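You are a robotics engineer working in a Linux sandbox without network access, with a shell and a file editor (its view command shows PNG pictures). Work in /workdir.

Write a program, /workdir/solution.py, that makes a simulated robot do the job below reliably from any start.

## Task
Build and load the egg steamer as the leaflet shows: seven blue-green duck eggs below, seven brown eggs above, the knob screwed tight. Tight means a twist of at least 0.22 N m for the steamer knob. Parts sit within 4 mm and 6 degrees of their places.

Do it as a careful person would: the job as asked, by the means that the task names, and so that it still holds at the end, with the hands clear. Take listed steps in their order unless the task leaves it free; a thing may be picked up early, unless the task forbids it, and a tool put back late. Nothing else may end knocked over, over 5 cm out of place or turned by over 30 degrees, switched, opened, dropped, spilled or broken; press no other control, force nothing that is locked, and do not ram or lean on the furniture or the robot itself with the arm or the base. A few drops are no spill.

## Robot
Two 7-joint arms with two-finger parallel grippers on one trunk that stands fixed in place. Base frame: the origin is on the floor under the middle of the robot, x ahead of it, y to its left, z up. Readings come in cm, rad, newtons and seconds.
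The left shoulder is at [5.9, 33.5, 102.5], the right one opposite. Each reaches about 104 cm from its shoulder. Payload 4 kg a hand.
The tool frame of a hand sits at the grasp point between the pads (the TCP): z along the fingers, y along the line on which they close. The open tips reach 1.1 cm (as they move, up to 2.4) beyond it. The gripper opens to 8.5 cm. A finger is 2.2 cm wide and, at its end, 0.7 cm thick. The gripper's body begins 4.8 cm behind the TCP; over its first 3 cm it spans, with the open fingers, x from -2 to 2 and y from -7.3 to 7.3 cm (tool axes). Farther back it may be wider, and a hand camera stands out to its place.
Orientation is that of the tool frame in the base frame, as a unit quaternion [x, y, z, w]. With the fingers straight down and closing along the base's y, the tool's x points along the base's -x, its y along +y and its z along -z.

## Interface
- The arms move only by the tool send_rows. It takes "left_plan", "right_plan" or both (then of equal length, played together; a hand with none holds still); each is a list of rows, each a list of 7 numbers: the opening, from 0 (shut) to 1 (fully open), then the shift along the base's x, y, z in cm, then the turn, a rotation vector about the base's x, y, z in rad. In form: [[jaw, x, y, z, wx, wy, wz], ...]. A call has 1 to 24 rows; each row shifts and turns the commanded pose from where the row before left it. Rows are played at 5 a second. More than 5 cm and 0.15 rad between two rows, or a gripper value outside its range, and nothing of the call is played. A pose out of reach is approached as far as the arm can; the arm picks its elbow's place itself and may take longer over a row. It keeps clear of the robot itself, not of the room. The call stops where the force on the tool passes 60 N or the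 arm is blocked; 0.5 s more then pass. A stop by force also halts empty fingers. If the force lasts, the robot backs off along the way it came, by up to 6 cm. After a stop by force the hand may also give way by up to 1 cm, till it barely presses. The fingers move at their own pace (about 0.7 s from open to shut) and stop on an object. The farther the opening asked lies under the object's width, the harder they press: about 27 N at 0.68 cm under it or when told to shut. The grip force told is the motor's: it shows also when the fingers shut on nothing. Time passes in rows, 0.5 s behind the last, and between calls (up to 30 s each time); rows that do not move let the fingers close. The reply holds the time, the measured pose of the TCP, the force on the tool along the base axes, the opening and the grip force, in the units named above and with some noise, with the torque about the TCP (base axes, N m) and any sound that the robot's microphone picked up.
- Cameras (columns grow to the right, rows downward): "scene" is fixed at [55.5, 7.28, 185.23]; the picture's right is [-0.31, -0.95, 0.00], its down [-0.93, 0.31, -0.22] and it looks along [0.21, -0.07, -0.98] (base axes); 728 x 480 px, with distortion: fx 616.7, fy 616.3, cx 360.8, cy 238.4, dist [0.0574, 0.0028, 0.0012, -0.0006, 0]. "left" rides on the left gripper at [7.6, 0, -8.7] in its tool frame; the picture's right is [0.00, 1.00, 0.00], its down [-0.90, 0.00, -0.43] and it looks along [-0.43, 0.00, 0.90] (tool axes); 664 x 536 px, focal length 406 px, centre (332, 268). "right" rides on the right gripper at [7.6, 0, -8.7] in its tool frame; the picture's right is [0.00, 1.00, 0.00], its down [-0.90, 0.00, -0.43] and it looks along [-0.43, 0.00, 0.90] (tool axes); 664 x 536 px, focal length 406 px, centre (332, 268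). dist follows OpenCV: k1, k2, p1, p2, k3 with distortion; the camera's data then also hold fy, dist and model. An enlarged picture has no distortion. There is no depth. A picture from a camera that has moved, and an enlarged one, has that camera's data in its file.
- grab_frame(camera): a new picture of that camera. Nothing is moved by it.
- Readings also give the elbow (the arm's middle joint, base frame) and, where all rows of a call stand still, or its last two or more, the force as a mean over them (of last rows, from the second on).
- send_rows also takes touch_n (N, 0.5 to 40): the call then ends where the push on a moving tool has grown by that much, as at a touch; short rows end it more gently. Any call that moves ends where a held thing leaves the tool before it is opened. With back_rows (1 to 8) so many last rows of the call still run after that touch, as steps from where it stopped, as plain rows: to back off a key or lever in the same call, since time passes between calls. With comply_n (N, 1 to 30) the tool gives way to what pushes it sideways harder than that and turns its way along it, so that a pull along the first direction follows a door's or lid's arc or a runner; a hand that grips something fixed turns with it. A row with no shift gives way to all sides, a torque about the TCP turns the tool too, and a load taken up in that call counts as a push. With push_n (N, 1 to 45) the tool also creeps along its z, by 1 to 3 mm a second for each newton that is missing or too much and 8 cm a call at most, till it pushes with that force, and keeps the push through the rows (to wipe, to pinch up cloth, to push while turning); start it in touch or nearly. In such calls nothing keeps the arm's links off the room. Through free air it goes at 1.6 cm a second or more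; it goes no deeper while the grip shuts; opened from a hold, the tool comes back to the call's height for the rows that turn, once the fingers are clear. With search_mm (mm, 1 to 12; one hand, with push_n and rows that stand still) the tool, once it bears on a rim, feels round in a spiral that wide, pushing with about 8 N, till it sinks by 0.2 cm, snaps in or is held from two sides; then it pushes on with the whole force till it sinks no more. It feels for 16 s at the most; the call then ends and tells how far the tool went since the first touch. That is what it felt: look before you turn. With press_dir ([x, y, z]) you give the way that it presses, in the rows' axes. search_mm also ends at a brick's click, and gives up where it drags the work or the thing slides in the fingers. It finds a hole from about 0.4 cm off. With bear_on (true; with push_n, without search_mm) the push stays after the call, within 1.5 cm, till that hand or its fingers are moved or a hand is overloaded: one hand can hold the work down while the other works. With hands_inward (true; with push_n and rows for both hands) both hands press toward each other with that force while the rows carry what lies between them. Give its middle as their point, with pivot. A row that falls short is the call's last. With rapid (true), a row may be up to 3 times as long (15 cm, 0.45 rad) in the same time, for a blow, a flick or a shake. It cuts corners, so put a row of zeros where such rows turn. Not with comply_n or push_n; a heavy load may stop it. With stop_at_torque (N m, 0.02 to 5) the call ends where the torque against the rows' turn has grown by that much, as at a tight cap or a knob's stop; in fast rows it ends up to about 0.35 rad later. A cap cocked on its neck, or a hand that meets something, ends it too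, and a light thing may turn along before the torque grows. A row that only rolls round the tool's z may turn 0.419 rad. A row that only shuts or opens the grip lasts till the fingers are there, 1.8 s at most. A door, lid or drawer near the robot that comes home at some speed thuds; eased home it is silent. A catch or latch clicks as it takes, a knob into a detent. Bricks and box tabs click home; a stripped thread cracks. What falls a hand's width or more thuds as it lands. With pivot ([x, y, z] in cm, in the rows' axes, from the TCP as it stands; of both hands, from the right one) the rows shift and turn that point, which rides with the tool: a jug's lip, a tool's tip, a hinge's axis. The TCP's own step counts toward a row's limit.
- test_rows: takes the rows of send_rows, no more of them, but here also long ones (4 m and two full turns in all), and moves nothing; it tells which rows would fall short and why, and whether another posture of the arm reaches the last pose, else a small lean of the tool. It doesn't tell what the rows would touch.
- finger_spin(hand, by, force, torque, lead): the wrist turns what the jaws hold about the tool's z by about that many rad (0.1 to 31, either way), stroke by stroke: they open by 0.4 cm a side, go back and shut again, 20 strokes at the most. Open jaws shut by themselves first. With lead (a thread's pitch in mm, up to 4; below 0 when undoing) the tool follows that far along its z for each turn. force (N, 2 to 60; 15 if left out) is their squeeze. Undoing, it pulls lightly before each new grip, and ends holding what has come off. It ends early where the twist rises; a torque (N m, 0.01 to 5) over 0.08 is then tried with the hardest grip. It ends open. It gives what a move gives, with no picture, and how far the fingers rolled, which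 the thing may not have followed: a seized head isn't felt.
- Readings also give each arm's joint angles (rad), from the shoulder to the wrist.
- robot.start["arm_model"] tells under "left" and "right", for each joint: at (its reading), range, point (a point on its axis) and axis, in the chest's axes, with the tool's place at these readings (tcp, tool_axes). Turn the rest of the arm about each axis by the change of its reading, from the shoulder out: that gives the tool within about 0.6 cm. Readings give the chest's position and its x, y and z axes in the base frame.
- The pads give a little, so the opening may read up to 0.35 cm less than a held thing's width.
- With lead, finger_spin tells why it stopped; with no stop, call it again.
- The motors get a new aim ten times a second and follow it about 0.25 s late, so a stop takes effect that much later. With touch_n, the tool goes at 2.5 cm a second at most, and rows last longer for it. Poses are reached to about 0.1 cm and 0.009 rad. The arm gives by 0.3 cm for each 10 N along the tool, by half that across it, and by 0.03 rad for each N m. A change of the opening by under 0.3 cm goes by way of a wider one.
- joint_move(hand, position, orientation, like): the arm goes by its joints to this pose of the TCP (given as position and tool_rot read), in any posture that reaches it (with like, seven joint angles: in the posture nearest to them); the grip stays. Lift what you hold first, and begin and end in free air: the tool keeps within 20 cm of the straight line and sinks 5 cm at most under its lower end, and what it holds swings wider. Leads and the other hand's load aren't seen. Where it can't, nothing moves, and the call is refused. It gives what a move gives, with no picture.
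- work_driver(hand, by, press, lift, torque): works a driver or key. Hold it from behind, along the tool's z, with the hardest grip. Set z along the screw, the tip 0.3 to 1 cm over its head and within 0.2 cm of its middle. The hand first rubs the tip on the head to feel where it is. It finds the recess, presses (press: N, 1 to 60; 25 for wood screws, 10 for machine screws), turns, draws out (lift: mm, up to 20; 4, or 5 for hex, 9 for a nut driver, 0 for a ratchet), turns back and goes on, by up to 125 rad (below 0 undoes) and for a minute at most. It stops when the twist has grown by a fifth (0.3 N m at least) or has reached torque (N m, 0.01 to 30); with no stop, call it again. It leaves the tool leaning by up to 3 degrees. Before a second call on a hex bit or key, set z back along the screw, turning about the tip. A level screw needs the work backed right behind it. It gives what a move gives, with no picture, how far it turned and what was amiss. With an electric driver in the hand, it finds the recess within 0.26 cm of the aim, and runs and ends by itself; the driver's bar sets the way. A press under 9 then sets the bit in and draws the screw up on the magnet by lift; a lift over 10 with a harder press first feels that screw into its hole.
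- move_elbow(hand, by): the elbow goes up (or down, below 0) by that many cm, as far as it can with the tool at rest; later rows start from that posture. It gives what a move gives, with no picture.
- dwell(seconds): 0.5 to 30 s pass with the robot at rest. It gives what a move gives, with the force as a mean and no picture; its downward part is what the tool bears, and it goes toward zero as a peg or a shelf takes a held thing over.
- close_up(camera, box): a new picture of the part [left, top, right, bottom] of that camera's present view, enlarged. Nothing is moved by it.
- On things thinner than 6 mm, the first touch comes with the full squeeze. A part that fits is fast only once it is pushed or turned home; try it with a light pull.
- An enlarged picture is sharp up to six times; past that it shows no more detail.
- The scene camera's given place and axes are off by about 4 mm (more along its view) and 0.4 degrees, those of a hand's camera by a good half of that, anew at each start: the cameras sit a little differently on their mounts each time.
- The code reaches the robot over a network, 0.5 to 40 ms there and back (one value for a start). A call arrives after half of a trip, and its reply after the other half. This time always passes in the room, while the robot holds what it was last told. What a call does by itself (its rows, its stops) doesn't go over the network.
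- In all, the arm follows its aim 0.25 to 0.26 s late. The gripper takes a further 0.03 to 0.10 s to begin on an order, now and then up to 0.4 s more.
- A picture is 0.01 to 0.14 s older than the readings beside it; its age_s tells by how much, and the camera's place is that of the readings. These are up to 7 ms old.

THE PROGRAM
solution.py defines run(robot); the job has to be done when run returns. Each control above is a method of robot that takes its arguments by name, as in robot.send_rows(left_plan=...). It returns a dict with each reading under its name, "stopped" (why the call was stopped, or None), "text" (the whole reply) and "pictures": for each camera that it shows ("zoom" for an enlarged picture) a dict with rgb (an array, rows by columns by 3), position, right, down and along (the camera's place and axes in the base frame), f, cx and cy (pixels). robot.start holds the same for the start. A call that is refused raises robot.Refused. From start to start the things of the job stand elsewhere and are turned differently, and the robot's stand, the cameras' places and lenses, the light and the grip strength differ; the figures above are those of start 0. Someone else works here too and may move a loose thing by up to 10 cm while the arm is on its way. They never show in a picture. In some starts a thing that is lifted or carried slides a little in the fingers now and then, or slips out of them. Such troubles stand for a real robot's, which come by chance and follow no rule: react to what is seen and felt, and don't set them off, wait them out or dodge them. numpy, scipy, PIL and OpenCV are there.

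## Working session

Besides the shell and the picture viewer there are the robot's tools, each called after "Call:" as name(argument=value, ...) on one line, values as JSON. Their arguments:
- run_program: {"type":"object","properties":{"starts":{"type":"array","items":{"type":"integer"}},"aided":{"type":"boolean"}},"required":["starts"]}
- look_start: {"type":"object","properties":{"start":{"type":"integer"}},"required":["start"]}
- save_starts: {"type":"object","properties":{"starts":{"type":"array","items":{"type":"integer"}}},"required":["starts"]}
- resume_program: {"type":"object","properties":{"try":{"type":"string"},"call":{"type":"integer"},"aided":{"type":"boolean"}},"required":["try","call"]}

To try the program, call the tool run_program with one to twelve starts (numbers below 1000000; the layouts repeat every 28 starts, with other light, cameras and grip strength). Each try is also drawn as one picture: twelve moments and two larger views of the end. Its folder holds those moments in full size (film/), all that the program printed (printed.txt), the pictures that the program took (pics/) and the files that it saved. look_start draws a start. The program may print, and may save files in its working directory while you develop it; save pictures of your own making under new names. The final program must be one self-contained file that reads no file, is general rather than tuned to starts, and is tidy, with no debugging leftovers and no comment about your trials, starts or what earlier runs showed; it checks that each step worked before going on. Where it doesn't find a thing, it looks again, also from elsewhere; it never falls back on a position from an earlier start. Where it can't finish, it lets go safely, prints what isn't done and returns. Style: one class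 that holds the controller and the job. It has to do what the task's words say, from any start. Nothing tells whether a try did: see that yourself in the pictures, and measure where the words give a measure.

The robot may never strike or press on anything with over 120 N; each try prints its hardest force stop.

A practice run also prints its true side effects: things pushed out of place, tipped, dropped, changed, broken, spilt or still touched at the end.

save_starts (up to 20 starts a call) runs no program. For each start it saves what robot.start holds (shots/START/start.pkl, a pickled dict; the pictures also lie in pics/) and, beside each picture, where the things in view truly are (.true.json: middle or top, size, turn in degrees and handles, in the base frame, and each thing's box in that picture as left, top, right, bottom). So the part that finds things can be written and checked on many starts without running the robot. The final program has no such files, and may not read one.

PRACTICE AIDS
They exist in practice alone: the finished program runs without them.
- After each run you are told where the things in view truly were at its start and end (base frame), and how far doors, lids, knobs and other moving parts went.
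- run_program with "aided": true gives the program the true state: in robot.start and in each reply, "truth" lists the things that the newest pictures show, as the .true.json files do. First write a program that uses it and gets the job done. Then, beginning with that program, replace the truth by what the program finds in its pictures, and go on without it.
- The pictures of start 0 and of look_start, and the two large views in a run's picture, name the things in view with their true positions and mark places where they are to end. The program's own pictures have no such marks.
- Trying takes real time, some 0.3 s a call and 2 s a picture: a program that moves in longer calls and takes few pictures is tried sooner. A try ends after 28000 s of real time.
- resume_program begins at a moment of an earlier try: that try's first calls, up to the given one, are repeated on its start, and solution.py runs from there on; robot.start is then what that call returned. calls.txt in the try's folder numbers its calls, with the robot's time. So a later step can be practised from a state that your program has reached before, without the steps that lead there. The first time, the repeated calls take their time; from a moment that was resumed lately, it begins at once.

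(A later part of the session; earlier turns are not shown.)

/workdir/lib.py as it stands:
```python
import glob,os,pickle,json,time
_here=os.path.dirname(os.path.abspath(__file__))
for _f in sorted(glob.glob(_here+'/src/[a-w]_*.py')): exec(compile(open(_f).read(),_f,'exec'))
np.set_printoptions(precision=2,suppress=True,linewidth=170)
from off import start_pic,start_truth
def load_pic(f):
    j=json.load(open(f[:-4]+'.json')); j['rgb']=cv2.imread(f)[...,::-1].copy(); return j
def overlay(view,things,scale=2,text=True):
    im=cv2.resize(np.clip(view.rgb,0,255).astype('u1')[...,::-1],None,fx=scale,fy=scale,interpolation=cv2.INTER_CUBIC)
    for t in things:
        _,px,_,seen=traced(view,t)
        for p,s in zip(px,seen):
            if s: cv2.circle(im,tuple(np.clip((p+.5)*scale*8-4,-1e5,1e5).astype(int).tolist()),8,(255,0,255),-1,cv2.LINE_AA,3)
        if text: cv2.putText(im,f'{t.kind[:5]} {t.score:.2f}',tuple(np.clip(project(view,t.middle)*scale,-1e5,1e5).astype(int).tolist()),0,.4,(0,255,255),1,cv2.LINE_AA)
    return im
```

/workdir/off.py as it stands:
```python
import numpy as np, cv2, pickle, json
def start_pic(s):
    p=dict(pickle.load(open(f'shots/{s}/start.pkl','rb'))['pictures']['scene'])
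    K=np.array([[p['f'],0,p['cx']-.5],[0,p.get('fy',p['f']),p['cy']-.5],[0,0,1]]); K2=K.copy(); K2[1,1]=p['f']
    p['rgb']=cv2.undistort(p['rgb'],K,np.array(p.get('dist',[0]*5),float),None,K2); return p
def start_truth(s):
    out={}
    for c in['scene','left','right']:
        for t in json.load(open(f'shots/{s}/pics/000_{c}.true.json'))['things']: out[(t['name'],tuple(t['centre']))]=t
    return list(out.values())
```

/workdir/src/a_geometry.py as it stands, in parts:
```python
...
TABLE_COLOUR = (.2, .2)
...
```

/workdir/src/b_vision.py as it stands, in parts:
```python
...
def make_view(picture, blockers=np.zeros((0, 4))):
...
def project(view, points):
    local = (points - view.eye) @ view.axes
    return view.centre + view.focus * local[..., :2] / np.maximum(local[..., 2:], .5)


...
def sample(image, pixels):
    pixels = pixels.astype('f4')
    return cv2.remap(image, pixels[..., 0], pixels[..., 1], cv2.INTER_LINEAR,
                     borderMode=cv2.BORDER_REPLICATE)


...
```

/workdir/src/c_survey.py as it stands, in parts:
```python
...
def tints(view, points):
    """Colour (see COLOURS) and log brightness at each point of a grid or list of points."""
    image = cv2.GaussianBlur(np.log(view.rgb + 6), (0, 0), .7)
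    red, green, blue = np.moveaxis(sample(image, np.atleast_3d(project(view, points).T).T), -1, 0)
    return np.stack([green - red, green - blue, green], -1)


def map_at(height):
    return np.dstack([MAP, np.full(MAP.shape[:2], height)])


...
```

Call:
run_program(starts=[0,1,2,3,4,5,6])

```text
start 0: the program ran to its end; ended at 15 s after 9 calls; force stops 0; side effects: none; picture: runs/013_start0/film.png
truly, at the start (base frame, cm): steamer foot middle [85.1, 2.9, 83.1], turned -99.0 degrees; short spacer middle [64.8, 8.6, 75.9], turned -87.0 degrees; duck egg middle [63.1, 38.2, 77.8], turned 7.0 degrees; duck egg middle [62.9, 32.0, 77.8], turned -11.0 degrees; duck egg middle [62.7, 25.8, 77.8], turned 7.0 degrees; duck egg middle [62.5, 19.6, 77.8], turned 22.0 degrees; duck egg middle [68.6, 34.9, 77.9], turned 5.0 degrees; duck egg middle [68.4, 28.7, 77.8], turned 178.0 degrees; duck egg middle [68.2, 22.5, 77.9], turned -8.0 degrees; egg plate middle [87.5, 29.3, 75.0], turned 8.0 degrees; long spacer middle [70.0, -10.2, 76.7], turned 82.0 degrees; hen egg middle [63.0, -20.5, 77.4], turned 86.0 degrees; hen egg middle [62.5, -26.7, 77.5], turned -47.0 degrees; hen egg middle [62.1, -32.9, 77.5], turned 39.0 degrees; hen egg middle [61.7, -39.1, 77.4], turned -151.0 degrees; hen egg middle [68.3, -24.0, 77.5], turned 16.0 degrees
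truly, at the end (base frame, cm): steamer foot middle [85.1, 2.9, 83.1], turned -99.0 degrees; short spacer middle [64.8, 8.6, 75.9], turned -87.0 degrees; duck egg middle [63.1, 38.2, 77.8], turned 7.0 degrees; duck egg middle [62.9, 32.0, 77.8], turned -11.0 degrees; duck egg middle [62.7, 25.8, 77.8], turned 7.0 degrees; duck egg middle [62.5, 19.6, 77.8], turned 22.0 degrees; duck egg middle [68.6, 34.9, 77.9], turned 5.0 degrees; duck egg middle [68.4, 28.7, 77.8], turned 178.0 degrees; duck egg middle [68.2, 22.5, 77.9], turned -8.0 degrees; egg plate middle [87.5, 29.3, 75.0], turned 8.0 degrees; long spacer middle [70.0, -10.2, 76.7], turned 82.0 degrees; hen egg middle [63.0, -20.5, 77.4], turned 86.0 degrees; hen egg middle [62.5, -26.7, 77.5], turned -47.0 degrees; hen egg middle [62.1, -32.9, 77.5], turned 39.0 degrees; hen egg middle [61.7, -39.1, 77.4], turned -151.0 degrees; hen egg middle [68.3, -24.0, 77.5], turned 16.0 degrees
wall 1797886190.0989385
left [-0.101, 0.272, -0.656, 1.55, 0.168, 1.377, 2.573]
7.3 [37.97, 42.98, 98.05] [-0.291, 0.141, 0.016, 1.932, 0.0, 1.068, 0.311] [11.43, 35.06, 144.03] None []
right [-0.134, 0.318, -0.784, 1.443, 0.223, 1.471, 2.496]
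14.3 [37.99, -42.99, 98.02] [-0.311, 0.141, -0.007, 1.934, 0.005, 1.065, 0.297] [11.47, -35.22, 144.3] None []
{'position': array([ 55.5 ,   7.28, 185.23]), 'right': array([-0.31, -0.95,  0.  ]), 'down': array([-0.93,  0.31, -0.22]), 'along': array([ 0.21, -0.07, -0.98]), 'f': 620.2, 'cx': 361.3, 'cy': 238.1, 'age_s': 0.091, 'rgb': (479, 728, 3)}
{'position': array([ 55.5 ,   7.28, 185.23]), 'right': array([-0.31, -0.95,  0.  ]), 'down': array([-0.93,  0.31, -0.22]), 'along': array([ 0.21, -0.07, -0.98]), 'f': 2953.3, 'cx': 415.5, 'cy': 184.1, 'age_s': 0.074, 'rgb': (479, 728, 3)}
{'position': array([ 45.67,  42.9 , 106.69]), 'right': array([-0.01, -1.  , -0.  ]), 'down': array([-0.9 ,  0.  ,  0.43]), 'along': array([-0.43,  0.  , -0.9 ]), 'f': 2176.3, 'cx': 235.5, 'cy': 364.5, 'age_s': 0.046, 'rgb': (536, 664, 3)}
{'stopped': None, 'text': 'every row is in reach', 'every row is in reach': '', 'pictures': {}}
{'stopped': None, 'text': 'left hand would fall short: row 2 (row 2: joint 4 at its end (1 is at the shoulder); short by 17.8 cm and 0.0 rad; no clear posture reaches the last pose from here)', 'left hand would fall short': 'row 2 (row 2: joint 4 at its end (1 is at the shoulder); short by 17.8 cm and 0.0 rad; no clear posture reaches the last pose from here)', 'pictures': {}}
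{'stopped': None, 'text': 'left hand would fall short: row 2 (row 2: joint 6, 7 at its end (1 is at the shoulder); short by 0.1 cm and 0.052 rad; another posture of the arm reaches the last pose)', 'left hand would fall short': 'row 2 (row 2: joint 6, 7 at its end (1 is at the shoulder); short by 0.1 cm and 0.052 rad; another posture of the arm reaches the last pose)', 'pictures': {}}
wall 1797886222.4743092 32.37537121772766

start 1: the program ran to its end; ended at 15 s after 9 calls; force stops 0; side effects: none; picture: runs/013_start1/film.png
truly, at the start (base frame, cm): steamer foot middle [75.8, 3.0, 83.1], turned -89.0 degrees; short spacer middle [71.8, 19.9, 75.1], turned 1.0 degrees; duck egg middle [58.1, 38.6, 77.8], turned 9.0 degrees; duck egg middle [58.1, 32.4, 77.8], turned -9.0 degrees; duck egg middle [58.2, 26.2, 77.8], turned 9.0 degrees; duck egg middle [58.3, 20.0, 77.8], turned 24.0 degrees; duck egg middle [63.7, 35.6, 77.9], turned 7.0 degrees; duck egg middle [63.8, 29.4, 77.8], turned -180.0 degrees; duck egg middle [63.8, 23.2, 77.9], turned -6.0 degrees; egg plate middle [81.1, 41.5, 75.0], turned 110.0 degrees; long spacer middle [54.7, 8.2, 76.7], turned 16.0 degrees; hen egg middle [55.8, -12.5, 77.4], turned 90.0 degrees; hen egg middle [55.8, -18.7, 77.5], turned -43.0 degrees; hen egg middle [55.9, -24.9, 77.5], turned 43.0 degrees; hen egg middle [55.9, -31.1, 77.4], turned -146.0 degrees; hen egg middle [61.4, -15.5, 77.5], turned 20.0 degrees
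truly, at the end (base frame, cm): steamer foot middle [75.8, 3.0, 83.1], turned -89.0 degrees; short spacer middle [71.8, 19.9, 75.1], turned 1.0 degrees; duck egg middle [58.1, 38.6, 77.8], turned 9.0 degrees; duck egg middle [58.1, 32.4, 77.8], turned -9.0 degrees; duck egg middle [58.2, 26.2, 77.8], turned 9.0 degrees; duck egg middle [58.3, 20.0, 77.8], turned 24.0 degrees; duck egg middle [63.7, 35.6, 77.9], turned 7.0 degrees; duck egg middle [63.8, 29.4, 77.8], turned -180.0 degrees; duck egg middle [63.8, 23.2, 77.9], turned -6.0 degrees; egg plate middle [81.1, 41.5, 75.0], turned 110.0 degrees; long spacer middle [54.7, 8.2, 76.7], turned 16.0 degrees; hen egg middle [55.8, -12.5, 77.4], turned 90.0 degrees; hen egg middle [55.8, -18.7, 77.5], turned -43.0 degrees; hen egg middle [55.9, -24.9, 77.5], turned 43.0 degrees; hen egg middle [55.9, -31.1, 77.4], turned -146.0 degrees; hen egg middle [61.4, -15.5, 77.5], turned 20.0 degrees
wall 1797886120.306326
left [-0.333, 0.426, -0.737, 1.614, 0.3, 1.218, 2.679]
7.6 [38.03, 43.0, 98.01] [-0.283, 0.145, 0.024, 1.929, 0.0, 1.072, 0.305] [11.8, 35.06, 144.1] None []
right [-0.145, 0.586, -0.792, 1.459, 0.424, 1.274, 2.454]
14.4 [38.02, -43.05, 98.02] [-0.319, 0.145, -0.014, 1.927, 0.005, 1.072, 0.302] [11.73, -35.44, 144.26] None []
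{'position': array([ 52.56,  38.17, 188.97]), 'right': array([-0.88, -0.47,  0.  ]), 'down': array([-0.44,  0.84, -0.31]), 'along': array([ 0.14, -0.27, -0.95]), 'f': 589.7, 'cx': 360.9, 'cy': 238.2, 'age_s': 0.098, 'rgb': (479, 728, 3)}
{'position': array([ 52.56,  38.17, 188.97]), 'right': array([-0.88, -0.47,  0.  ]), 'down': array([-0.44,  0.84, -0.31]), 'along': array([ 0.14, -0.27, -0.95]), 'f': 2805.4, 'cx': 415.5, 'cy': 184.1, 'age_s': 0.118, 'rgb': (479, 728, 3)}
{'position': array([ 45.6 ,  42.97, 106.6 ]), 'right': array([-0., -1., -0.]), 'down': array([-0.9 , -0.  ,  0.43]), 'along': array([-0.43,  0.  , -0.9 ]), 'f': 2176.3, 'cx': 235.5, 'cy': 364.5, 'age_s': 0.05, 'rgb': (536, 664, 3)}
{'stopped': None, 'text': 'every row is in reach', 'every row is in reach': '', 'pictures': {}}
{'stopped': None, 'text': 'left hand would fall short: row 2 (row 2: joint 4 at its end (1 is at the shoulder); short by 17.8 cm and 0.0 rad; no clear posture reaches the last pose from here)', 'left hand would fall short': 'row 2 (row 2: joint 4 at its end (1 is at the shoulder); short by 17.8 cm and 0.0 rad; no clear posture reaches the last pose from here)', 'pictures': {}}
{'stopped': None, 'text': 'left hand would fall short: row 2 (row 2: joint 6, 7 at its end (1 is at the shoulder); short by 0.1 cm and 0.052 rad; another posture of the arm reaches the last pose)', 'left hand would fall short': 'row 2 (row 2: joint 6, 7 at its end (1 is at the shoulder); short by 0.1 cm and 0.052 rad; another posture of the arm reaches the last pose)', 'pictures': {}}
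wall 1797886159.3521972 39.04587149620056

start 2: the program ran to its end; ended at 14 s after 9 calls; force stops 0; side effects: none; picture: runs/013_start2/film.png
truly, at the start (base frame, cm): steamer foot middle [82.8, 5.4, 83.1], turned -84.0 degrees; short spacer middle [57.5, 29.0, 75.1], turned -120.0 degrees; duck egg middle [63.1, 40.8, 77.8], turned 9.0 degrees; duck egg middle [63.1, 34.6, 77.8], turned -9.0 degrees; duck egg middle [63.1, 28.4, 77.8], turned 9.0 degrees; duck egg middle [63.1, 22.2, 77.8], turned 24.0 degrees; duck egg middle [68.7, 37.7, 77.9], turned 6.0 degrees; duck egg middle [68.7, 31.5, 77.8], turned 180.0 degrees; duck egg middle [68.7, 25.3, 77.9], turned -6.0 degrees; egg plate middle [84.7, 32.2, 75.0], turned -98.0 degrees; long spacer middle [68.0, 13.5, 76.7], turned -178.0 degrees; hen egg middle [64.5, -14.4, 77.4], turned 101.0 degrees; hen egg middle [65.8, -20.5, 77.5], turned -31.0 degrees; hen egg middle [67.0, -26.6, 77.5], turned 55.0 degrees; hen egg middle [68.3, -32.6, 77.4], turned -135.0 degrees; hen egg middle [70.6, -16.3, 77.5], turned 31.0 degrees
truly, at the end (base frame, cm): steamer foot middle [82.8, 5.4, 83.1], turned -84.0 degrees; short spacer middle [57.5, 29.0, 75.1], turned -120.0 degrees; duck egg middle [63.1, 40.8, 77.8], turned 9.0 degrees; duck egg middle [63.1, 34.6, 77.8], turned -9.0 degrees; duck egg middle [63.1, 28.4, 77.8], turned 9.0 degrees; duck egg middle [63.1, 22.2, 77.8], turned 24.0 degrees; duck egg middle [68.7, 37.7, 77.9], turned 6.0 degrees; duck egg middle [68.7, 31.5, 77.8], turned 180.0 degrees; duck egg middle [68.7, 25.3, 77.9], turned -6.0 degrees; egg plate middle [84.7, 32.2, 75.0], turned -98.0 degrees; long spacer middle [68.0, 13.5, 76.7],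 turned -178.0 degrees; hen egg middle [64.5, -14.4, 77.4], turned 101.0 degrees; hen egg middle [65.8, -20.5, 77.5], turned -31.0 degrees; hen egg middle [67.0, -26.6, 77.5], turned 55.0 degrees; hen egg middle [68.3, -32.6, 77.4], turned -135.0 degrees; hen egg middle [70.6, -16.3, 77.5], turned 31.0 degrees
wall 1797886120.3002095
left [-0.216, 0.499, -0.757, 1.492, 0.351, 1.288, 2.564]
7.2 [37.97, 43.04, 98.01] [-0.344, 0.145, -0.037, 1.929, 0.003, 1.07, 0.305] [11.46, 35.54, 144.11] None []
right [0.021, 0.387, -0.688, 1.471, 0.246, 1.37, 2.421]
14.0 [37.97, -43.02, 97.92] [-0.271, 0.141, 0.044, 1.937, -0.009, 1.063, 0.318] [11.58, -35.08, 144.0] None []
{'position': array([ 45.32,  -9.55, 180.38]), 'right': array([ 0.58, -0.82,  0.  ]), 'down': array([-0.76, -0.54, -0.37]), 'along': array([ 0.31,  0.22, -0.93]), 'f': 488.4, 'cx': 360.5, 'cy': 238.2, 'age_s': 0.027, 'rgb': (479, 728, 3)}
{'position': array([ 45.32,  -9.55, 180.38]), 'right': array([ 0.58, -0.82,  0.  ]), 'down': array([-0.76, -0.54, -0.37]), 'along': array([ 0.31,  0.22, -0.93]), 'f': 2313.1, 'cx': 415.5, 'cy': 184.1, 'age_s': 0.034, 'rgb': (479, 728, 3)}
{'position': array([ 45.58,  43.09, 106.64]), 'right': array([-0., -1.,  0.]), 'down': array([-0.9 ,  0.  ,  0.43]), 'along': array([-0.43, -0.  , -0.9 ]), 'f': 2176.3, 'cx': 235.5, 'cy': 364.5, 'age_s': 0.019, 'rgb': (536, 664, 3)}
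{'stopped': None, 'text': 'every row is in reach', 'every row is in reach': '', 'pictures': {}}
{'stopped': None, 'text': 'left hand would fall short: row 2 (row 2: joint 4 at its end (1 is at the shoulder); short by 17.7 cm and 0.0 rad; no clear posture reaches the last pose from here)', 'left hand would fall short': 'row 2 (row 2: joint 4 at its end (1 is at the shoulder); short by 17.7 cm and 0.0 rad; no clear posture reaches the last pose from here)', 'pictures': {}}
{'stopped': None, 'text': 'left hand would fall short: row 2 (row 2: joint 6, 7 at its end (1 is at the shoulder); short by 0.1 cm and 0.052 rad; another posture of the arm reaches the last pose)', 'left hand would fall short': 'row 2 (row 2: joint 6, 7 at its end (1 is at the shoulder); short by 0.1 cm and 0.052 rad; another posture of the arm reaches the last pose)', 'pictures': {}}
wall 1797886155.630728 35.33051896095276

start 3: the program ran to its end; ended at 15 s after 9 calls; force stops 0; side effects: none; picture: runs/013_start3/film.png
truly, at the start (base frame, cm): steamer foot middle [82.6, 1.5, 83.1], turned -180.0 degrees; short spacer middle [55.0, -11.0, 75.1], turned 19.0 degrees; duck egg middle [58.5, 37.1, 77.8], turned 17.0 degrees; duck egg middle [59.4, 30.9, 77.8], turned -1.0 degrees; duck egg middle [60.3, 24.8, 77.8], turned 17.0 degrees; duck egg middle [61.1, 18.7, 77.8], turned 32.0 degrees; duck egg middle [64.5, 34.8, 77.9], turned 15.0 degrees; duck egg middle [65.4, 28.7, 77.8], turned -172.0 degrees; duck egg middle [66.2, 22.5, 77.9], turned 2.0 degrees; egg plate middle [82.9, 29.7, 75.0], turned -175.0 degrees; long spacer middle [59.0, -5.0, 77.5], turned 178.0 degrees; hen egg middle [56.1, -17.4, 77.4], turned 90.0 degrees; hen egg middle [56.2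, -23.6, 77.5], turned -42.0 degrees; hen egg middle [56.3, -29.8, 77.5], turned 44.0 degrees; hen egg middle [56.4, -36.0, 77.4], turned -146.0 degrees; hen egg middle [61.8, -20.4, 77.5], turned 20.0 degrees
truly, at the end (base frame, cm): steamer foot middle [82.6, 1.5, 83.1], turned -180.0 degrees; short spacer middle [55.0, -11.0, 75.1], turned 19.0 degrees; duck egg middle [58.5, 37.1, 77.8], turned 17.0 degrees; duck egg middle [59.4, 30.9, 77.8], turned -1.0 degrees; duck egg middle [60.3, 24.8, 77.8], turned 17.0 degrees; duck egg middle [61.1, 18.7, 77.8], turned 32.0 degrees; duck egg middle [64.5, 34.8, 77.9], turned 15.0 degrees; duck egg middle [65.4, 28.7, 77.8], turned -172.0 degrees; duck egg middle [66.2, 22.5, 77.9], turned 2.0 degrees; egg plate middle [82.9, 29.7, 75.0], turned -175.0 degrees; long spacer middle [59.0, -5.0, 77.5], turned 178.0 degrees; hen egg middle [56.1, -17.4, 77.4], turned 90.0 degrees; hen egg middle [56.2, -23.6, 77.5], turned -42.0 degrees; hen egg middle [56.3, -29.8, 77.5], turned 44.0 degrees; hen egg middle [56.4, -36.0, 77.4], turned -146.0 degrees; hen egg middle [61.8, -20.4, 77.5], turned 20.0 degrees
wall 1797886121.4933367
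left [-0.145, 0.412, -0.56, 1.496, 0.222, 1.299, 2.704]
7.6 [38.0, 42.99, 98.03] [-0.248, 0.138, 0.065, 1.936, -0.009, 1.063, 0.316] [11.39, 34.78, 144.11] None []
right [-0.188, 0.534, -0.822, 1.395, 0.389, 1.377, 2.505]
14.6 [38.01, -43.0, 97.99] [-0.309, 0.147, -0.003, 1.927, 0.002, 1.072, 0.304] [11.59, -35.42, 144.08] None []
{'position': array([ 49.65,  32.29, 181.89]), 'right': array([-0.89, -0.45,  0.  ]), 'down': array([-0.42,  0.85, -0.31]), 'along': array([ 0.14, -0.28, -0.95]), 'f': 538.5, 'cx': 360.5, 'cy': 238.2, 'age_s': 0.037, 'rgb': (479, 728, 3)}
{'position': array([ 49.65,  32.29, 181.89]), 'right': array([-0.89, -0.45,  0.  ]), 'down': array([-0.42,  0.85, -0.31]), 'along': array([ 0.14, -0.28, -0.95]), 'f': 2556.9, 'cx': 415.5, 'cy': 184.1, 'age_s': 0.034, 'rgb': (479, 728, 3)}
{'position': array([ 45.51,  42.94, 106.69]), 'right': array([-0., -1., -0.]), 'down': array([-0.9 , -0.  ,  0.43]), 'along': array([-0.43,  0.  , -0.9 ]), 'f': 2176.3, 'cx': 235.5, 'cy': 364.5, 'age_s': 0.035, 'rgb': (536, 664, 3)}
{'stopped': None, 'text': 'every row is in reach', 'every row is in reach': '', 'pictures': {}}
{'stopped': None, 'text': 'left hand would fall short: row 2 (row 2: joint 4 at its end (1 is at the shoulder); short by 17.8 cm and 0.0 rad; no clear posture reaches the last pose from here)', 'left hand would fall short': 'row 2 (row 2: joint 4 at its end (1 is at the shoulder); short by 17.8 cm and 0.0 rad; no clear posture reaches the last pose from here)', 'pictures': {}}
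{'stopped': None, 'text': 'left hand would fall short: row 2 (row 2: joint 6, 7 at its end (1 is at the shoulder); short by 0.1 cm and 0.052 rad; another posture of the arm reaches the last pose)', 'left hand would fall short': 'row 2 (row 2: joint 6, 7 at its end (1 is at the shoulder); short by 0.1 cm and 0.052 rad; another posture of the arm reaches the last pose)', 'pictures': {}}
wall 1797886158.6824508 37.1891143321991

start 4: the program ran to its end; ended at 14 s after 9 calls; force stops 0; side effects: none; picture: runs/013_start4/film.png
truly, at the start (base frame, cm): steamer foot middle [76.3, 8.9, 83.1], turned -94.0 degrees; short spacer middle [61.0, 6.1, 75.9], turned -43.0 degrees; duck egg middle [57.7, 45.9, 77.8], turned 9.0 degrees; duck egg middle [57.7, 39.7, 77.8], turned -9.0 degrees; duck egg middle [57.7, 33.5, 77.8], turned 9.0 degrees; duck egg middle [57.7, 27.3, 77.8], turned 24.0 degrees; duck egg middle [63.3, 42.8, 77.9], turned 6.0 degrees; duck egg middle [63.3, 36.6, 77.8], turned 180.0 degrees; duck egg middle [63.3, 30.4, 77.9], turned -6.0 degrees; egg plate middle [82.7, 33.7, 75.0], turned -72.0 degrees; long spacer middle [53.1, 15.9, 74.9], turned -88.0 degrees; hen egg middle [60.5, -7.9, 77.4], turned 88.0 degrees; hen egg middle [60.3, -14.1, 77.5], turned -45.0 degrees; hen egg middle [60.1, -20.3, 77.5], turned 41.0 degrees; hen egg middle [59.9, -26.5, 77.4], turned -148.0 degrees; hen egg middle [66.0, -11.2, 77.5], turned 18.0 degrees
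truly, at the end (base frame, cm): steamer foot middle [76.3, 8.9, 83.1], turned -94.0 degrees; short spacer middle [61.0, 6.1, 75.9], turned -43.0 degrees; duck egg middle [57.7, 45.9, 77.8], turned 9.0 degrees; duck egg middle [57.7, 39.7, 77.8], turned -9.0 degrees; duck egg middle [57.7, 33.5, 77.8], turned 9.0 degrees; duck egg middle [57.7, 27.3, 77.8], turned 24.0 degrees; duck egg middle [63.3, 42.8, 77.9], turned 6.0 degrees; duck egg middle [63.3, 36.6, 77.8], turned 180.0 degrees; duck egg middle [63.3, 30.4, 77.9], turned -6.0 degrees; egg plate middle [82.7, 33.7, 75.0], turned -72.0 degrees; long spacer middle [53.1, 15.9, 74.9], turned -88.0 degrees; hen egg middle [60.5, -7.9, 77.4], turned 88.0 degrees; hen egg middle [60.3, -14.1, 77.5], turned -45.0 degrees; hen egg middle [60.1, -20.3, 77.5], turned 41.0 degrees; hen egg middle [59.9, -26.5, 77.4], turned -148.0 degrees; hen egg middle [66.0, -11.2, 77.5], turned 18.0 degrees
wall 1797886188.3255143
left [-0.677, 0.714, -1.253, 1.424, 0.674, 1.478, 2.585]
7.3 [38.0, 43.01, 98.0] [-0.325, 0.145, -0.019, 1.929, 0.002, 1.07, 0.305] [11.31, 35.36, 144.03] None []
right [0.178, 0.625, -0.545, 1.203, 0.314, 1.393, 2.45]
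14.2 [38.01, -43.05, 98.02] [-0.216, 0.141, 0.101, 1.934, -0.01, 1.068, 0.321] [11.66, -34.89, 143.87] None []
{'position': array([ 55.31,   9.4 , 188.62]), 'right': array([-0.02, -1.  ,  0.  ]), 'down': array([-0.99,  0.02, -0.12]), 'along': array([ 0.12, -0.  , -0.99]), 'f': 478.5, 'cx': 360.5, 'cy': 238.3, 'age_s': 0.063, 'rgb': (479, 728, 3)}
{'position': array([ 55.31,   9.4 , 188.62]), 'right': array([-0.02, -1.  ,  0.  ]), 'down': array([-0.99,  0.02, -0.12]), 'along': array([ 0.12, -0.  , -0.99]), 'f': 2265.3, 'cx': 415.5, 'cy': 184.1, 'age_s': 0.07, 'rgb': (479, 728, 3)}
{'position': array([ 45.57,  42.97, 106.61]), 'right': array([-0., -1., -0.]), 'down': array([-0.9 ,  0.  ,  0.43]), 'along': array([-0.43,  0.  , -0.9 ]), 'f': 2176.3, 'cx': 235.5, 'cy': 364.5, 'age_s': 0.08, 'rgb': (536, 664, 3)}
{'stopped': None, 'text': 'every row is in reach', 'every row is in reach': '', 'pictures': {}}
{'stopped': None, 'text': 'left hand would fall short: row 2 (row 2: joint 4 at its end (1 is at the shoulder); short by 17.8 cm and 0.0 rad; no clear posture reaches the last pose from here)', 'left hand would fall short': 'row 2 (row 2: joint 4 at its end (1 is at the shoulder); short by 17.8 cm and 0.0 rad; no clear posture reaches the last pose from here)', 'pictures': {}}
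{'stopped': None, 'text': 'left hand would fall short: row 2 (row 2: joint 6, 7 at its end (1 is at the shoulder); short by 0.1 cm and 0.052 rad; another posture of the arm reaches the last pose)', 'left hand would fall short': 'row 2 (row 2: joint 6, 7 at its end (1 is at the shoulder); short by 0.1 cm and 0.052 rad; another posture of the arm reaches the last pose)', 'pictures': {}}
wall 1797886220.792721 32.467207193374634

start 5: the program ran to its end; ended at 17 s after 9 calls; force stops 0; side effects: none; picture: runs/013_start5/film.png
truly, at the start (base frame, cm): steamer foot middle [80.5, 6.0, 83.1], turned 89.0 degrees; short spacer middle [66.8, 1.0, 75.1], turned -50.0 degrees; duck egg middle [59.8, 44.7, 77.8], turned 3.0 degrees; duck egg middle [59.2, 38.5, 77.8], turned -14.0 degrees; duck egg middle [58.6, 32.3, 77.8], turned 4.0 degrees; duck egg middle [58.1, 26.2, 77.8], turned 19.0 degrees; duck egg middle [65.1, 41.1, 77.9], turned 1.0 degrees; duck egg middle [64.5, 34.9, 77.8], turned 175.0 degrees; duck egg middle [63.9, 28.7, 77.9], turned -12.0 degrees; egg plate middle [82.9, 36.3, 75.0], turned 96.0 degrees; long spacer middle [60.9, 9.8, 77.5], turned -31.0 degrees; hen egg middle [61.6, -12.1, 77.4], turned 85.0 degrees; hen egg middle [61.2, -18.3, 77.5], turned -47.0 degrees; hen egg middle [60.7, -24.5, 77.5], turned 39.0 degrees; hen egg middle [60.3, -30.7, 77.4], turned -151.0 degrees; hen egg middle [67.0, -15.6, 77.5], turned 15.0 degrees
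truly, at the end (base frame, cm): steamer foot middle [80.5, 6.0, 83.1], turned 89.0 degrees; short spacer middle [66.8, 1.0, 75.1], turned -50.0 degrees; duck egg middle [59.8, 44.7, 77.8], turned 3.0 degrees; duck egg middle [59.2, 38.5, 77.8], turned -14.0 degrees; duck egg middle [58.6, 32.3, 77.8], turned 4.0 degrees; duck egg middle [58.1, 26.2, 77.8], turned 19.0 degrees; duck egg middle [65.1, 41.1, 77.9], turned 1.0 degrees; duck egg middle [64.5, 34.9, 77.8], turned 175.0 degrees; duck egg middle [63.9, 28.7, 77.9], turned -12.0 degrees; egg plate middle [82.9, 36.3, 75.0], turned 96.0 degrees; long spacer middle [60.9, 9.8, 77.5], turned -31.0 degrees; hen egg middle [61.6, -12.1, 77.4], turned 85.0 degrees; hen egg middle [61.2, -18.3, 77.5], turned -47.0 degrees; hen egg middle [60.7, -24.5, 77.5], turned 39.0 degrees; hen egg middle [60.3, -30.7, 77.4], turned -151.0 degrees; hen egg middle [67.0, -15.6, 77.5], turned 15.0 degrees
wall 1797886123.13035
left [0.517, 0.517, 0.817, 1.492, -0.382, 1.299, -2.803]
9.7 [38.04, 42.99, 98.0] [-0.22, 0.14, 0.096, 1.936, -0.012, 1.063, 0.319] [11.73, 34.82, 144.3] None []
right [-0.232, 0.276, -0.82, 1.492, 0.202, 1.459, 2.552]
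16.9 [37.98, -42.99, 98.01] [-0.309, 0.141, 0.0, 1.934, -0.002, 1.065, 0.309] [11.48, -35.27, 144.14] None []
{'position': array([ 40.49, -17.17, 181.28]), 'right': array([ 0.72, -0.7 ,  0.  ]), 'down': array([-0.64, -0.66, -0.38]), 'along': array([ 0.27,  0.27, -0.92]), 'f': 463.3, 'cx': 360.5, 'cy': 238.3, 'age_s': 0.075, 'rgb': (479, 728, 3)}
{'position': array([ 40.49, -17.17, 181.28]), 'right': array([ 0.72, -0.7 ,  0.  ]), 'down': array([-0.64, -0.66, -0.38]), 'along': array([ 0.27,  0.27, -0.92]), 'f': 2190.9, 'cx': 415.5, 'cy': 184.1, 'age_s': 0.081, 'rgb': (479, 728, 3)}
{'position': array([ 45.58,  42.98, 106.68]), 'right': array([ 0., -1., -0.]), 'down': array([-0.9 , -0.01,  0.43]), 'along': array([-0.43,  0.  , -0.9 ]), 'f': 2176.3, 'cx': 235.5, 'cy': 364.5, 'age_s': 0.08, 'rgb': (536, 664, 3)}
{'stopped': None, 'text': 'every row is in reach', 'every row is in reach': '', 'pictures': {}}
{'stopped': None, 'text': 'left hand would fall short: row 2 (row 2: joint 4 at its end (1 is at the shoulder); short by 17.8 cm and 0.0 rad; no clear posture reaches the last pose from here)', 'left hand would fall short': 'row 2 (row 2: joint 4 at its end (1 is at the shoulder); short by 17.8 cm and 0.0 rad; no clear posture reaches the last pose from here)', 'pictures': {}}
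{'stopped': None, 'text': 'left hand would fall short: row 2 (row 2: joint 6, 7 at its end (1 is at the shoulder); short by 0.1 cm and 0.052 rad; another posture of the arm reaches the last pose)', 'left hand would fall short': 'row 2 (row 2: joint 6, 7 at its end (1 is at the shoulder); short by 0.1 cm and 0.052 rad; another posture of the arm reaches the last pose)', 'pictures': {}}
wall 1797886165.955232 42.82488250732422

start 6: the program ran to its end; ended at 14 s after 9 calls; force stops 0; side effects: none; picture: runs/013_start6/film.png
truly, at the start (base frame, cm): steamer foot middle [80.0, 5.0, 83.1], turned -90.0 degrees; short spacer middle [63.0, -4.4, 75.9], turned 81.0 degrees; duck egg middle [60.9, 40.1, 77.8], turned 9.0 degrees; duck egg middle [60.9, 33.9, 77.8], turned -9.0 degrees; duck egg middle [60.9, 27.7, 77.8], turned 9.0 degrees; duck egg middle [60.9, 21.5, 77.8], turned 24.0 degrees; duck egg middle [66.5, 37.0, 77.9], turned 7.0 degrees; duck egg middle [66.5, 30.8, 77.8], turned -180.0 degrees; duck egg middle [66.5, 24.6, 77.9], turned -6.0 degrees; egg plate middle [85.8, 35.6, 75.0], turned 27.0 degrees; long spacer middle [67.0, 3.9, 76.7], turned 110.0 degrees; hen egg middle [63.3, -16.3, 77.4], turned 88.0 degrees; hen egg middle [63.1, -22.5, 77.5], turned -44.0 degrees; hen egg middle [63.0, -28.7, 77.5], turned 42.0 degrees; hen egg middle [62.8, -34.9, 77.4], turned -148.0 degrees; hen egg middle [68.8, -19.5, 77.5], turned 18.0 degrees
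truly, at the end (base frame, cm): steamer foot middle [80.0, 5.0, 83.1], turned -90.0 degrees; short spacer middle [63.0, -4.4, 75.9], turned 81.0 degrees; duck egg middle [60.9, 40.1, 77.8], turned 9.0 degrees; duck egg middle [60.9, 33.9, 77.8], turned -9.0 degrees; duck egg middle [60.9, 27.7, 77.8], turned 9.0 degrees; duck egg middle [60.9, 21.5, 77.8], turned 24.0 degrees; duck egg middle [66.5, 37.0, 77.9], turned 7.0 degrees; duck egg middle [66.5, 30.8, 77.8], turned -180.0 degrees; duck egg middle [66.5, 24.6, 77.9], turned -6.0 degrees; egg plate middle [85.8, 35.6, 75.0], turned 27.0 degrees; long spacer middle [67.0, 3.9, 76.7], turned 110.0 degrees; hen egg middle [63.3, -16.3, 77.4], turned 88.0 degrees; hen egg middle [63.1, -22.5, 77.5], turned -44.0 degrees; hen egg middle [63.0, -28.7, 77.5], turned 42.0 degrees; hen egg middle [62.8, -34.9, 77.4], turned -148.0 degrees; hen egg middle [68.8, -19.5, 77.5], turned 18.0 degrees
wall 1797886189.223317
left [-0.166, 0.48, -0.702, 1.442, 0.312, 1.332, 2.59]
7.3 [38.01, 43.02, 98.02] [-0.302, 0.141, 0.003, 1.932, 0.002, 1.066, 0.309] [11.38, 35.27, 144.09] None []
right [-0.065, 0.564, -0.717, 1.365, 0.367, 1.346, 2.487]
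14.2 [37.98, -42.97, 98.05] [-0.297, 0.143, 0.009, 1.93, 0.0, 1.068, 0.311] [11.33, -35.19, 144.25] None []
{'position': array([ 57.24,   8.09, 192.84]), 'right': array([ 0.38, -0.93,  0.  ]), 'down': array([-0.92, -0.38, -0.1 ]), 'along': array([ 0.09,  0.04, -1.  ]), 'f': 392.4, 'cx': 360.5, 'cy': 238.3, 'age_s': 0.045, 'rgb': (479, 728, 3)}
{'position': array([ 57.24,   8.09, 192.84]), 'right': array([ 0.38, -0.93,  0.  ]), 'down': array([-0.92, -0.38, -0.1 ]), 'along': array([ 0.09,  0.04, -1.  ]), 'f': 1846.7, 'cx': 415.5, 'cy': 184.0, 'age_s': 0.042, 'rgb': (479, 728, 3)}
{'position': array([ 45.53,  42.97, 106.67]), 'right': array([-0.01, -1.  , -0.  ]), 'down': array([-0.9 ,  0.  ,  0.43]), 'along': array([-0.43,  0.01, -0.9 ]), 'f': 2176.3, 'cx': 235.5, 'cy': 364.5, 'age_s': 0.048, 'rgb': (536, 664, 3)}
{'stopped': None, 'text': 'every row is in reach', 'every row is in reach': '', 'pictures': {}}
{'stopped': None, 'text': 'left hand would fall short: row 2 (row 2: joint 4 at its end (1 is at the shoulder); short by 17.8 cm and 0.0 rad; no clear posture reaches the last pose from here)', 'left hand would fall short': 'row 2 (row 2: joint 4 at its end (1 is at the shoulder); short by 17.8 cm and 0.0 rad; no clear posture reaches the last pose from here)', 'pictures': {}}
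{'stopped': None, 'text': 'left hand would fall short: row 2 (row 2: joint 6, 7 at its end (1 is at the shoulder); short by 0.1 cm and 0.052 rad; another posture of the arm reaches the last pose)', 'left hand would fall short': 'row 2 (row 2: joint 6, 7 at its end (1 is at the shoulder); short by 0.1 cm and 0.052 rad; another posture of the arm reaches the last pose)', 'pictures': {}}
wall 1797886221.7865703 32.56325364112854
```

```bash
cd /workdir; ls runs/013_start0 runs/013_start0/pics; cat > tmp/t_sp.py <<'EOF'
from lib import *
rows=[]
for s in range(7):
    v=make_view(load_pic(sorted(glob.glob(f'runs/013_start{s}/pics/*zoom.png'))[0]))
    P=map_at(76.)[10:150,80:460]
    rgb=sample(v.rgb,project(v,P))
    t=tints(v,P); tab=np.r_[TABLE_COLOUR,0]
    for r in(.2,.1): tab=np.median(t[np.hypot(*(t-tab).T[:2]).T<r],0)
    t-=tab
    d=np.dstack([128+t[...,2]*100,128+t[...,1]*300,128+t[...,0]*300])
    rows.append(np.hstack([cv2.resize(np.clip(x,0,255).astype('u1')[::-1,::-1],None,fx=2,fy=2) for x in(rgb[...,::-1],d)]))
cv2.imwrite('tmp/m1.png',np.vstack(rows))
EOF
./py tmp/t_sp.py
```

```text
runs/013_start0:
calls.txt
film
film.png
pics
printed.txt
solution.py

runs/013_start0/pics:
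000_left.json
000_left.png
000_right.json
000_right.png
000_scene.json
000_scene.png
005_scene.json
005_scene.png
006_zoom.json
006_zoom.png
007_zoom.json
007_zoom.png
008_zoom.json
008_zoom.png
```

View /workdir/tmp/m1.png

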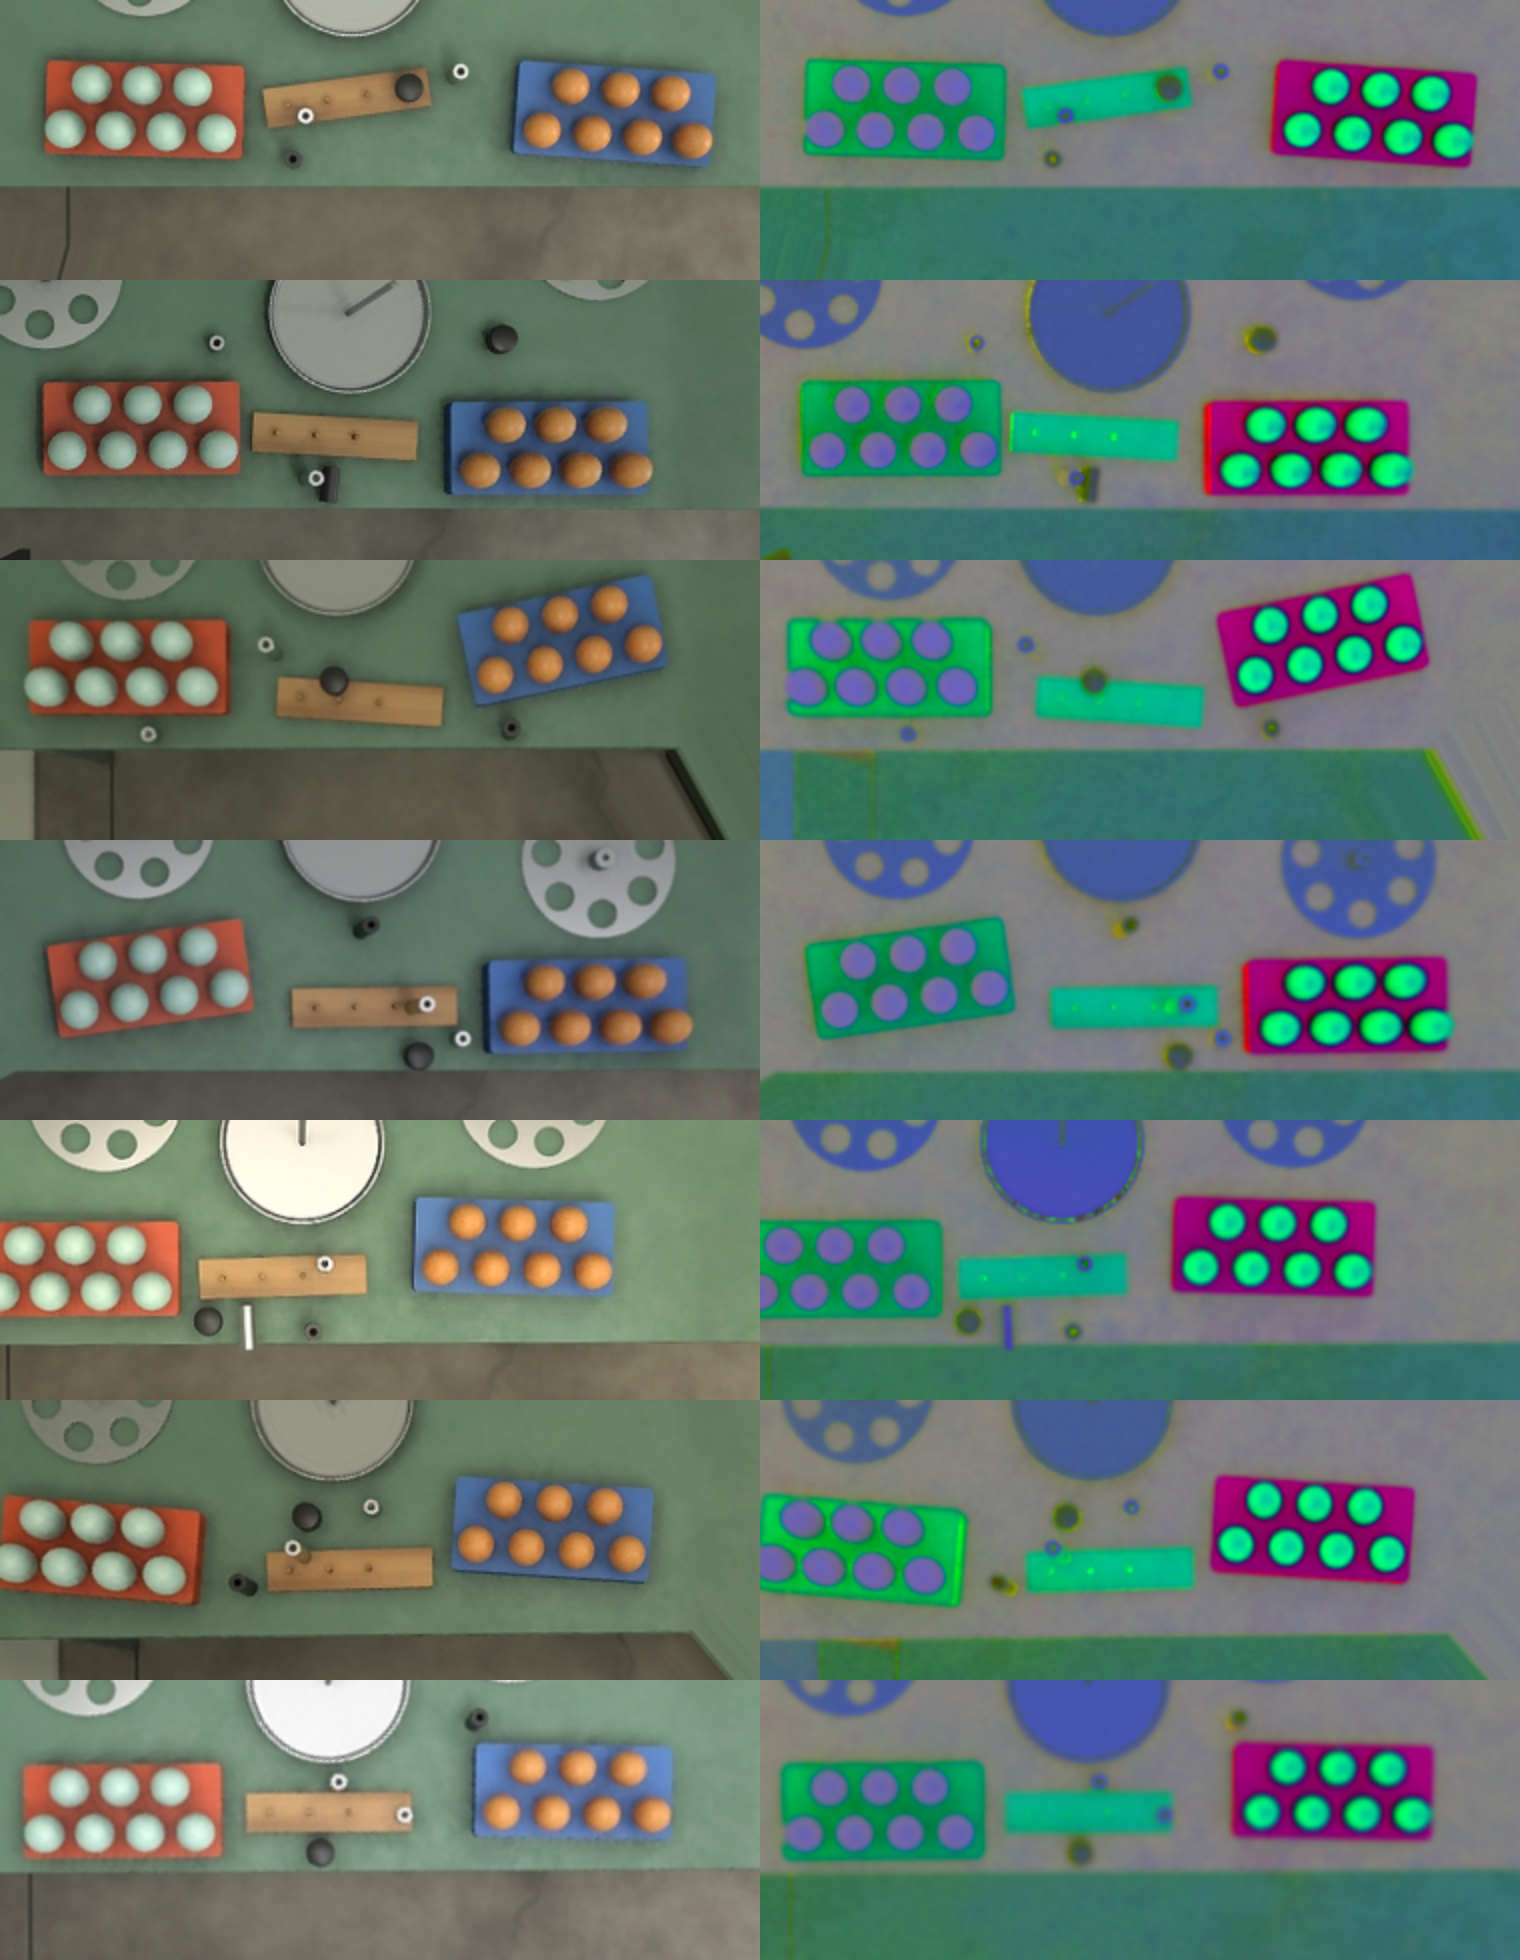

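```bash
cd /workdir; cat e3.py; cat e4.py; grep -E "egg z|stopped|touch" runs/010_start0/printed.txt | cut -c1-220 | sed -n 1,26p
```

```text
def run(robot):
    m=M(robot); rod=np.array([85.2,3.05]); t0=time.time()
    for k,c in enumerate([[63.2,38.2,77.8],[68.6,34.9,77.85],[68.5,28.7,77.8],[68.3,22.6,77.85]]):
        m.egg('left',c,4.7,rod,-23.08,78.75,last=k==3,azp=-30)
    T=m.truth('plate','duck','foot')
    m.park('left')
    m.thread('right',[70.0,-10.17,79.0],20,1.2,1.88,5.0,79.0,rod)
    m.truth('long','plate')
    m.thread('right',[98.13,-25.7,76.0],5,1.3,2.58,2.0,84.5,rod,azp=16)
    m.pic('right')
    for k,c in enumerate([[61.7,-39.1,77.45],[62.1,-32.9,77.45],[62.5,-26.7,77.45],[63.0,-20.5,77.45],[67.5,-36.4,77.45],[67.9,-30.2,77.45],[68.3,-24.0,77.45]]):
        m.egg('right',c,4.34,rod,35,85.95,last=k==6,azp=28)
        if k in(2,6): m.truth('hen','plate')
    m.park('right')
    m.thread('left',[59.42,10.2,78.0],-22,1.2,2.1,4.0,86.5,rod)
    m.truth('egg','foot')
    m.pic('left')
    m.park('left')
    print(time.time()-t0)
def run(robot):
    m=M(robot); rod=np.array([85.2,2.92]); t0=time.time(); h='left'
    for t in m.truth('knob','sleeve'):
        if 'knob' in t['name'] or 'sleeve' in t['name']: print(t)
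    d=1.5; R=frame(-25,45); g=np.array([68.37,-4.27,76.35])
    m.move(h,at([g[0],g[1],98],R,d),at(g+[0,0,5],R,d),jaw=5.2)
    m.pic(h)
    m.move(h,at(g,R,d),step=.5,touch_n=4); m.grip(h,2.5)
    m.pic(h,[232,270,432,431])
    R2=frame(-21+38,45); top=np.r_[rod,92.3+1.55]
    m.move(h,at(g+[0,0,3],R,d),at([g[0],g[1],top[2]+3],R,d),at(top+[-3,0,3],R2,d),at(top+[0,0,.6]-3.2*np.r_[np.cos(.297),np.sin(.297),0],R2,d)); m.q(h)
    m.pic(h,[182,170,482,412])
    m.move(h,at(top+[0,0,.6],R2,d),step=1.5)
    m.move(h,at(top-[0,0,1.8],R2,d),step=.2,touch_n=3)
    print('bottom',(m.pose(h)[0]+d*R2[:,2])[2]-1.55)
    m.truth('knob','foot')
    r=m.call('send_rows',**{h+'_plan':[[m.jaw[h]/8.5,0,0,0,0,0,0]]*3},push_n=4,search_mm=2,press_dir=[0,0,-1]); print('   search',r['t'],r['stopped'],m.pose(h)[0],m.sound(r)); m.aim[h]=m.pose(h)
    print('bottom',(m.pose(h)[0]+d*R2[:,2])[2]-1.55)
    m.truth('knob','foot')
    for k in range(5):
        a=m.aim[h]; c=a[0]+d*a[1][:,2] if k==0 else c
        m.move(h,*[swung(a,c,-k*76/10,-.125*k*7.6/360) for k in range(1,11)],stop_at_torque=.3); m.q(h); print(m.state[h+'_wrist_torque'])
        m.grip(h,4.4)
        m.truth('knob','foot')
        a=m.aim[h]; m.move(h,*[swung(a,c,k*76/10) for k in range(1,11)])
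        m.grip(h,2.5)
    print(time.time()-t0)
  mv l t=146.0 n=8 to [78.55 -0.26 79.09] err [0.16 0.11 1.44] 0.19 F [-1.4, 0.5, 0.4] w 4.65 g 12.7 stopped in row 3 (left hand): the force on the tool changed by as much as was asked; the c []
   egg z 79.38629039491721
  mv l t=165.4 n=8 to [78.55 -0.26 79.09] err [0.06 0.01 1.4 ] 0.38 F [-1.3, -0.4, -0.3] w 4.66 g 12.5 stopped in row 4 (left hand): the force on the tool changed by as much as was asked; the c []
   egg z 79.3462903949172
  mv l t=183.5 n=8 to [78.55 -0.26 79.09] err [0.02 0.01 1.21] 0.40 F [-0.7, -0.4, -0.8] w 4.68 g 13.5 stopped in row 4 (left hand): the force on the tool changed by as much as was asked; the c []
   egg z 79.1562903949172
  mv l t=198.6 n=8 to [77.95  6.14 79.17] err [ 0.1  -0.08  1.17] 0.10 F [0.6, -0.6, -0.8] w 4.67 g 12.4 stopped in row 4 (left hand): the force on the tool changed by as much as was asked; the c []
   egg z 79.12261771253584
  mv r t=220.7 n=7 to [84.34  2.65 96.54] err [-0.04 -0.04  0.25] 0.26 F [0.6, -0.6, 0.0] w 1.81 g 17.9 stopped in row 7 (right hand): the force on the tool changed by as much as was asked; the  []
   search 231.8 None [84.41  2.5  88.77] ['the right tool went since the first touch: [0.11, -0.12, -8.01]']
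  mv r t=234.6 n=10 to [84.41  2.5  84.13] err [0.02 0.02 0.67] 0.20 F [-0.2, -0.1, 0.1] w 1.79 g 27.1 stopped in row 10 (right hand): the force on the tool changed by as much as was asked; the []
  mv r t=254.0 n=7 to [84.22  2.77 93.6 ] err [0.08 0.03 1.55] 0.35 F [0.9, 0.3, 0.0] w 2.4 g 25.9 stopped in row 4 (right hand): the force on the tool changed by as much as was asked; the  []
   search 258.7 stopped in row 3 (right hand): it sank and bears again, or is held from two sides; the commanded pose is now the measured one [84.08  2.66 93.56] ['the right tool went since the first touch: [-0.19, -0.13
  mv r t=259.7 n=14 to [84.08  2.66 86.71] err [-0.02  0.01  6.85] 0.11 F [0.4, -1.4, 0.7] w 2.4 g 25.8 stopped in row 3 (right hand): the force on the tool changed by as much as was asked; the  []
  mv r t=269.8 n=11 to [ 61.07 -39.43  78.59] err [-0.02 -0.08  0.11] 0.18 F [0.2, 0.3, 1.0] w 5.29 g 0.3 stopped in row 11 (right hand): the force on the tool changed by as much as was asked; the []
  mv r t=280.8 n=8 to [78.01  4.91 86.29] err [-0.09  0.07  0.77] 0.20 F [-2.4, -0.2, -1.3] w 4.33 g 12.8 stopped in row 5 (right hand): the force on the tool changed by as much as was asked; the  []
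   egg z 85.91629039491721
  mv r t=301.1 n=8 to [78.01  4.91 86.29] err [0.05 0.01 0.76] 0.32 F [-0.6, 0.0, -0.5] w 4.32 g 13.3 stopped in row 6 (right hand): the force on the tool changed by as much as was asked; the  []
   egg z 85.9062903949172
  mv r t=321.0 n=8 to [78.01  4.91 86.29] err [-0.   -0.16  0.97] 0.51 F [-1.6, 0.5, -0.3] w 4.34 g 12.8 stopped in row 5 (right hand): the force on the tool changed by as much as was asked; the  []
   egg z 86.11629039491721
  mv r t=340.4 n=8 to [78.01  4.91 86.29] err [ 0.1  -0.05  0.93] 0.34 F [-0.7, 0.5, 0.5] w 4.35 g 13.1 stopped in row 6 (right hand): the force on the tool changed by as much as was asked; the  []
   egg z 86.07629039491721
  mv r t=350.4 n=11 to [ 66.87 -36.73  78.59] err [ 0.04 -0.13  0.12] 0.18 F [-0.5, 0.4, -0.1] w 5.25 g 0.3 stopped in row 11 (right hand): the force on the tool changed by as much as was asked; the []
  mv r t=361.2 n=8 to [78.01  4.91 86.29] err [-0.05  0.04  1.07] 0.25 F [-0.3, 0.0, -0.4] w 4.32 g 12.7 stopped in row 5 (right hand): the force on the tool changed by as much as was asked; the  []
   egg z 86.21629039491721
```

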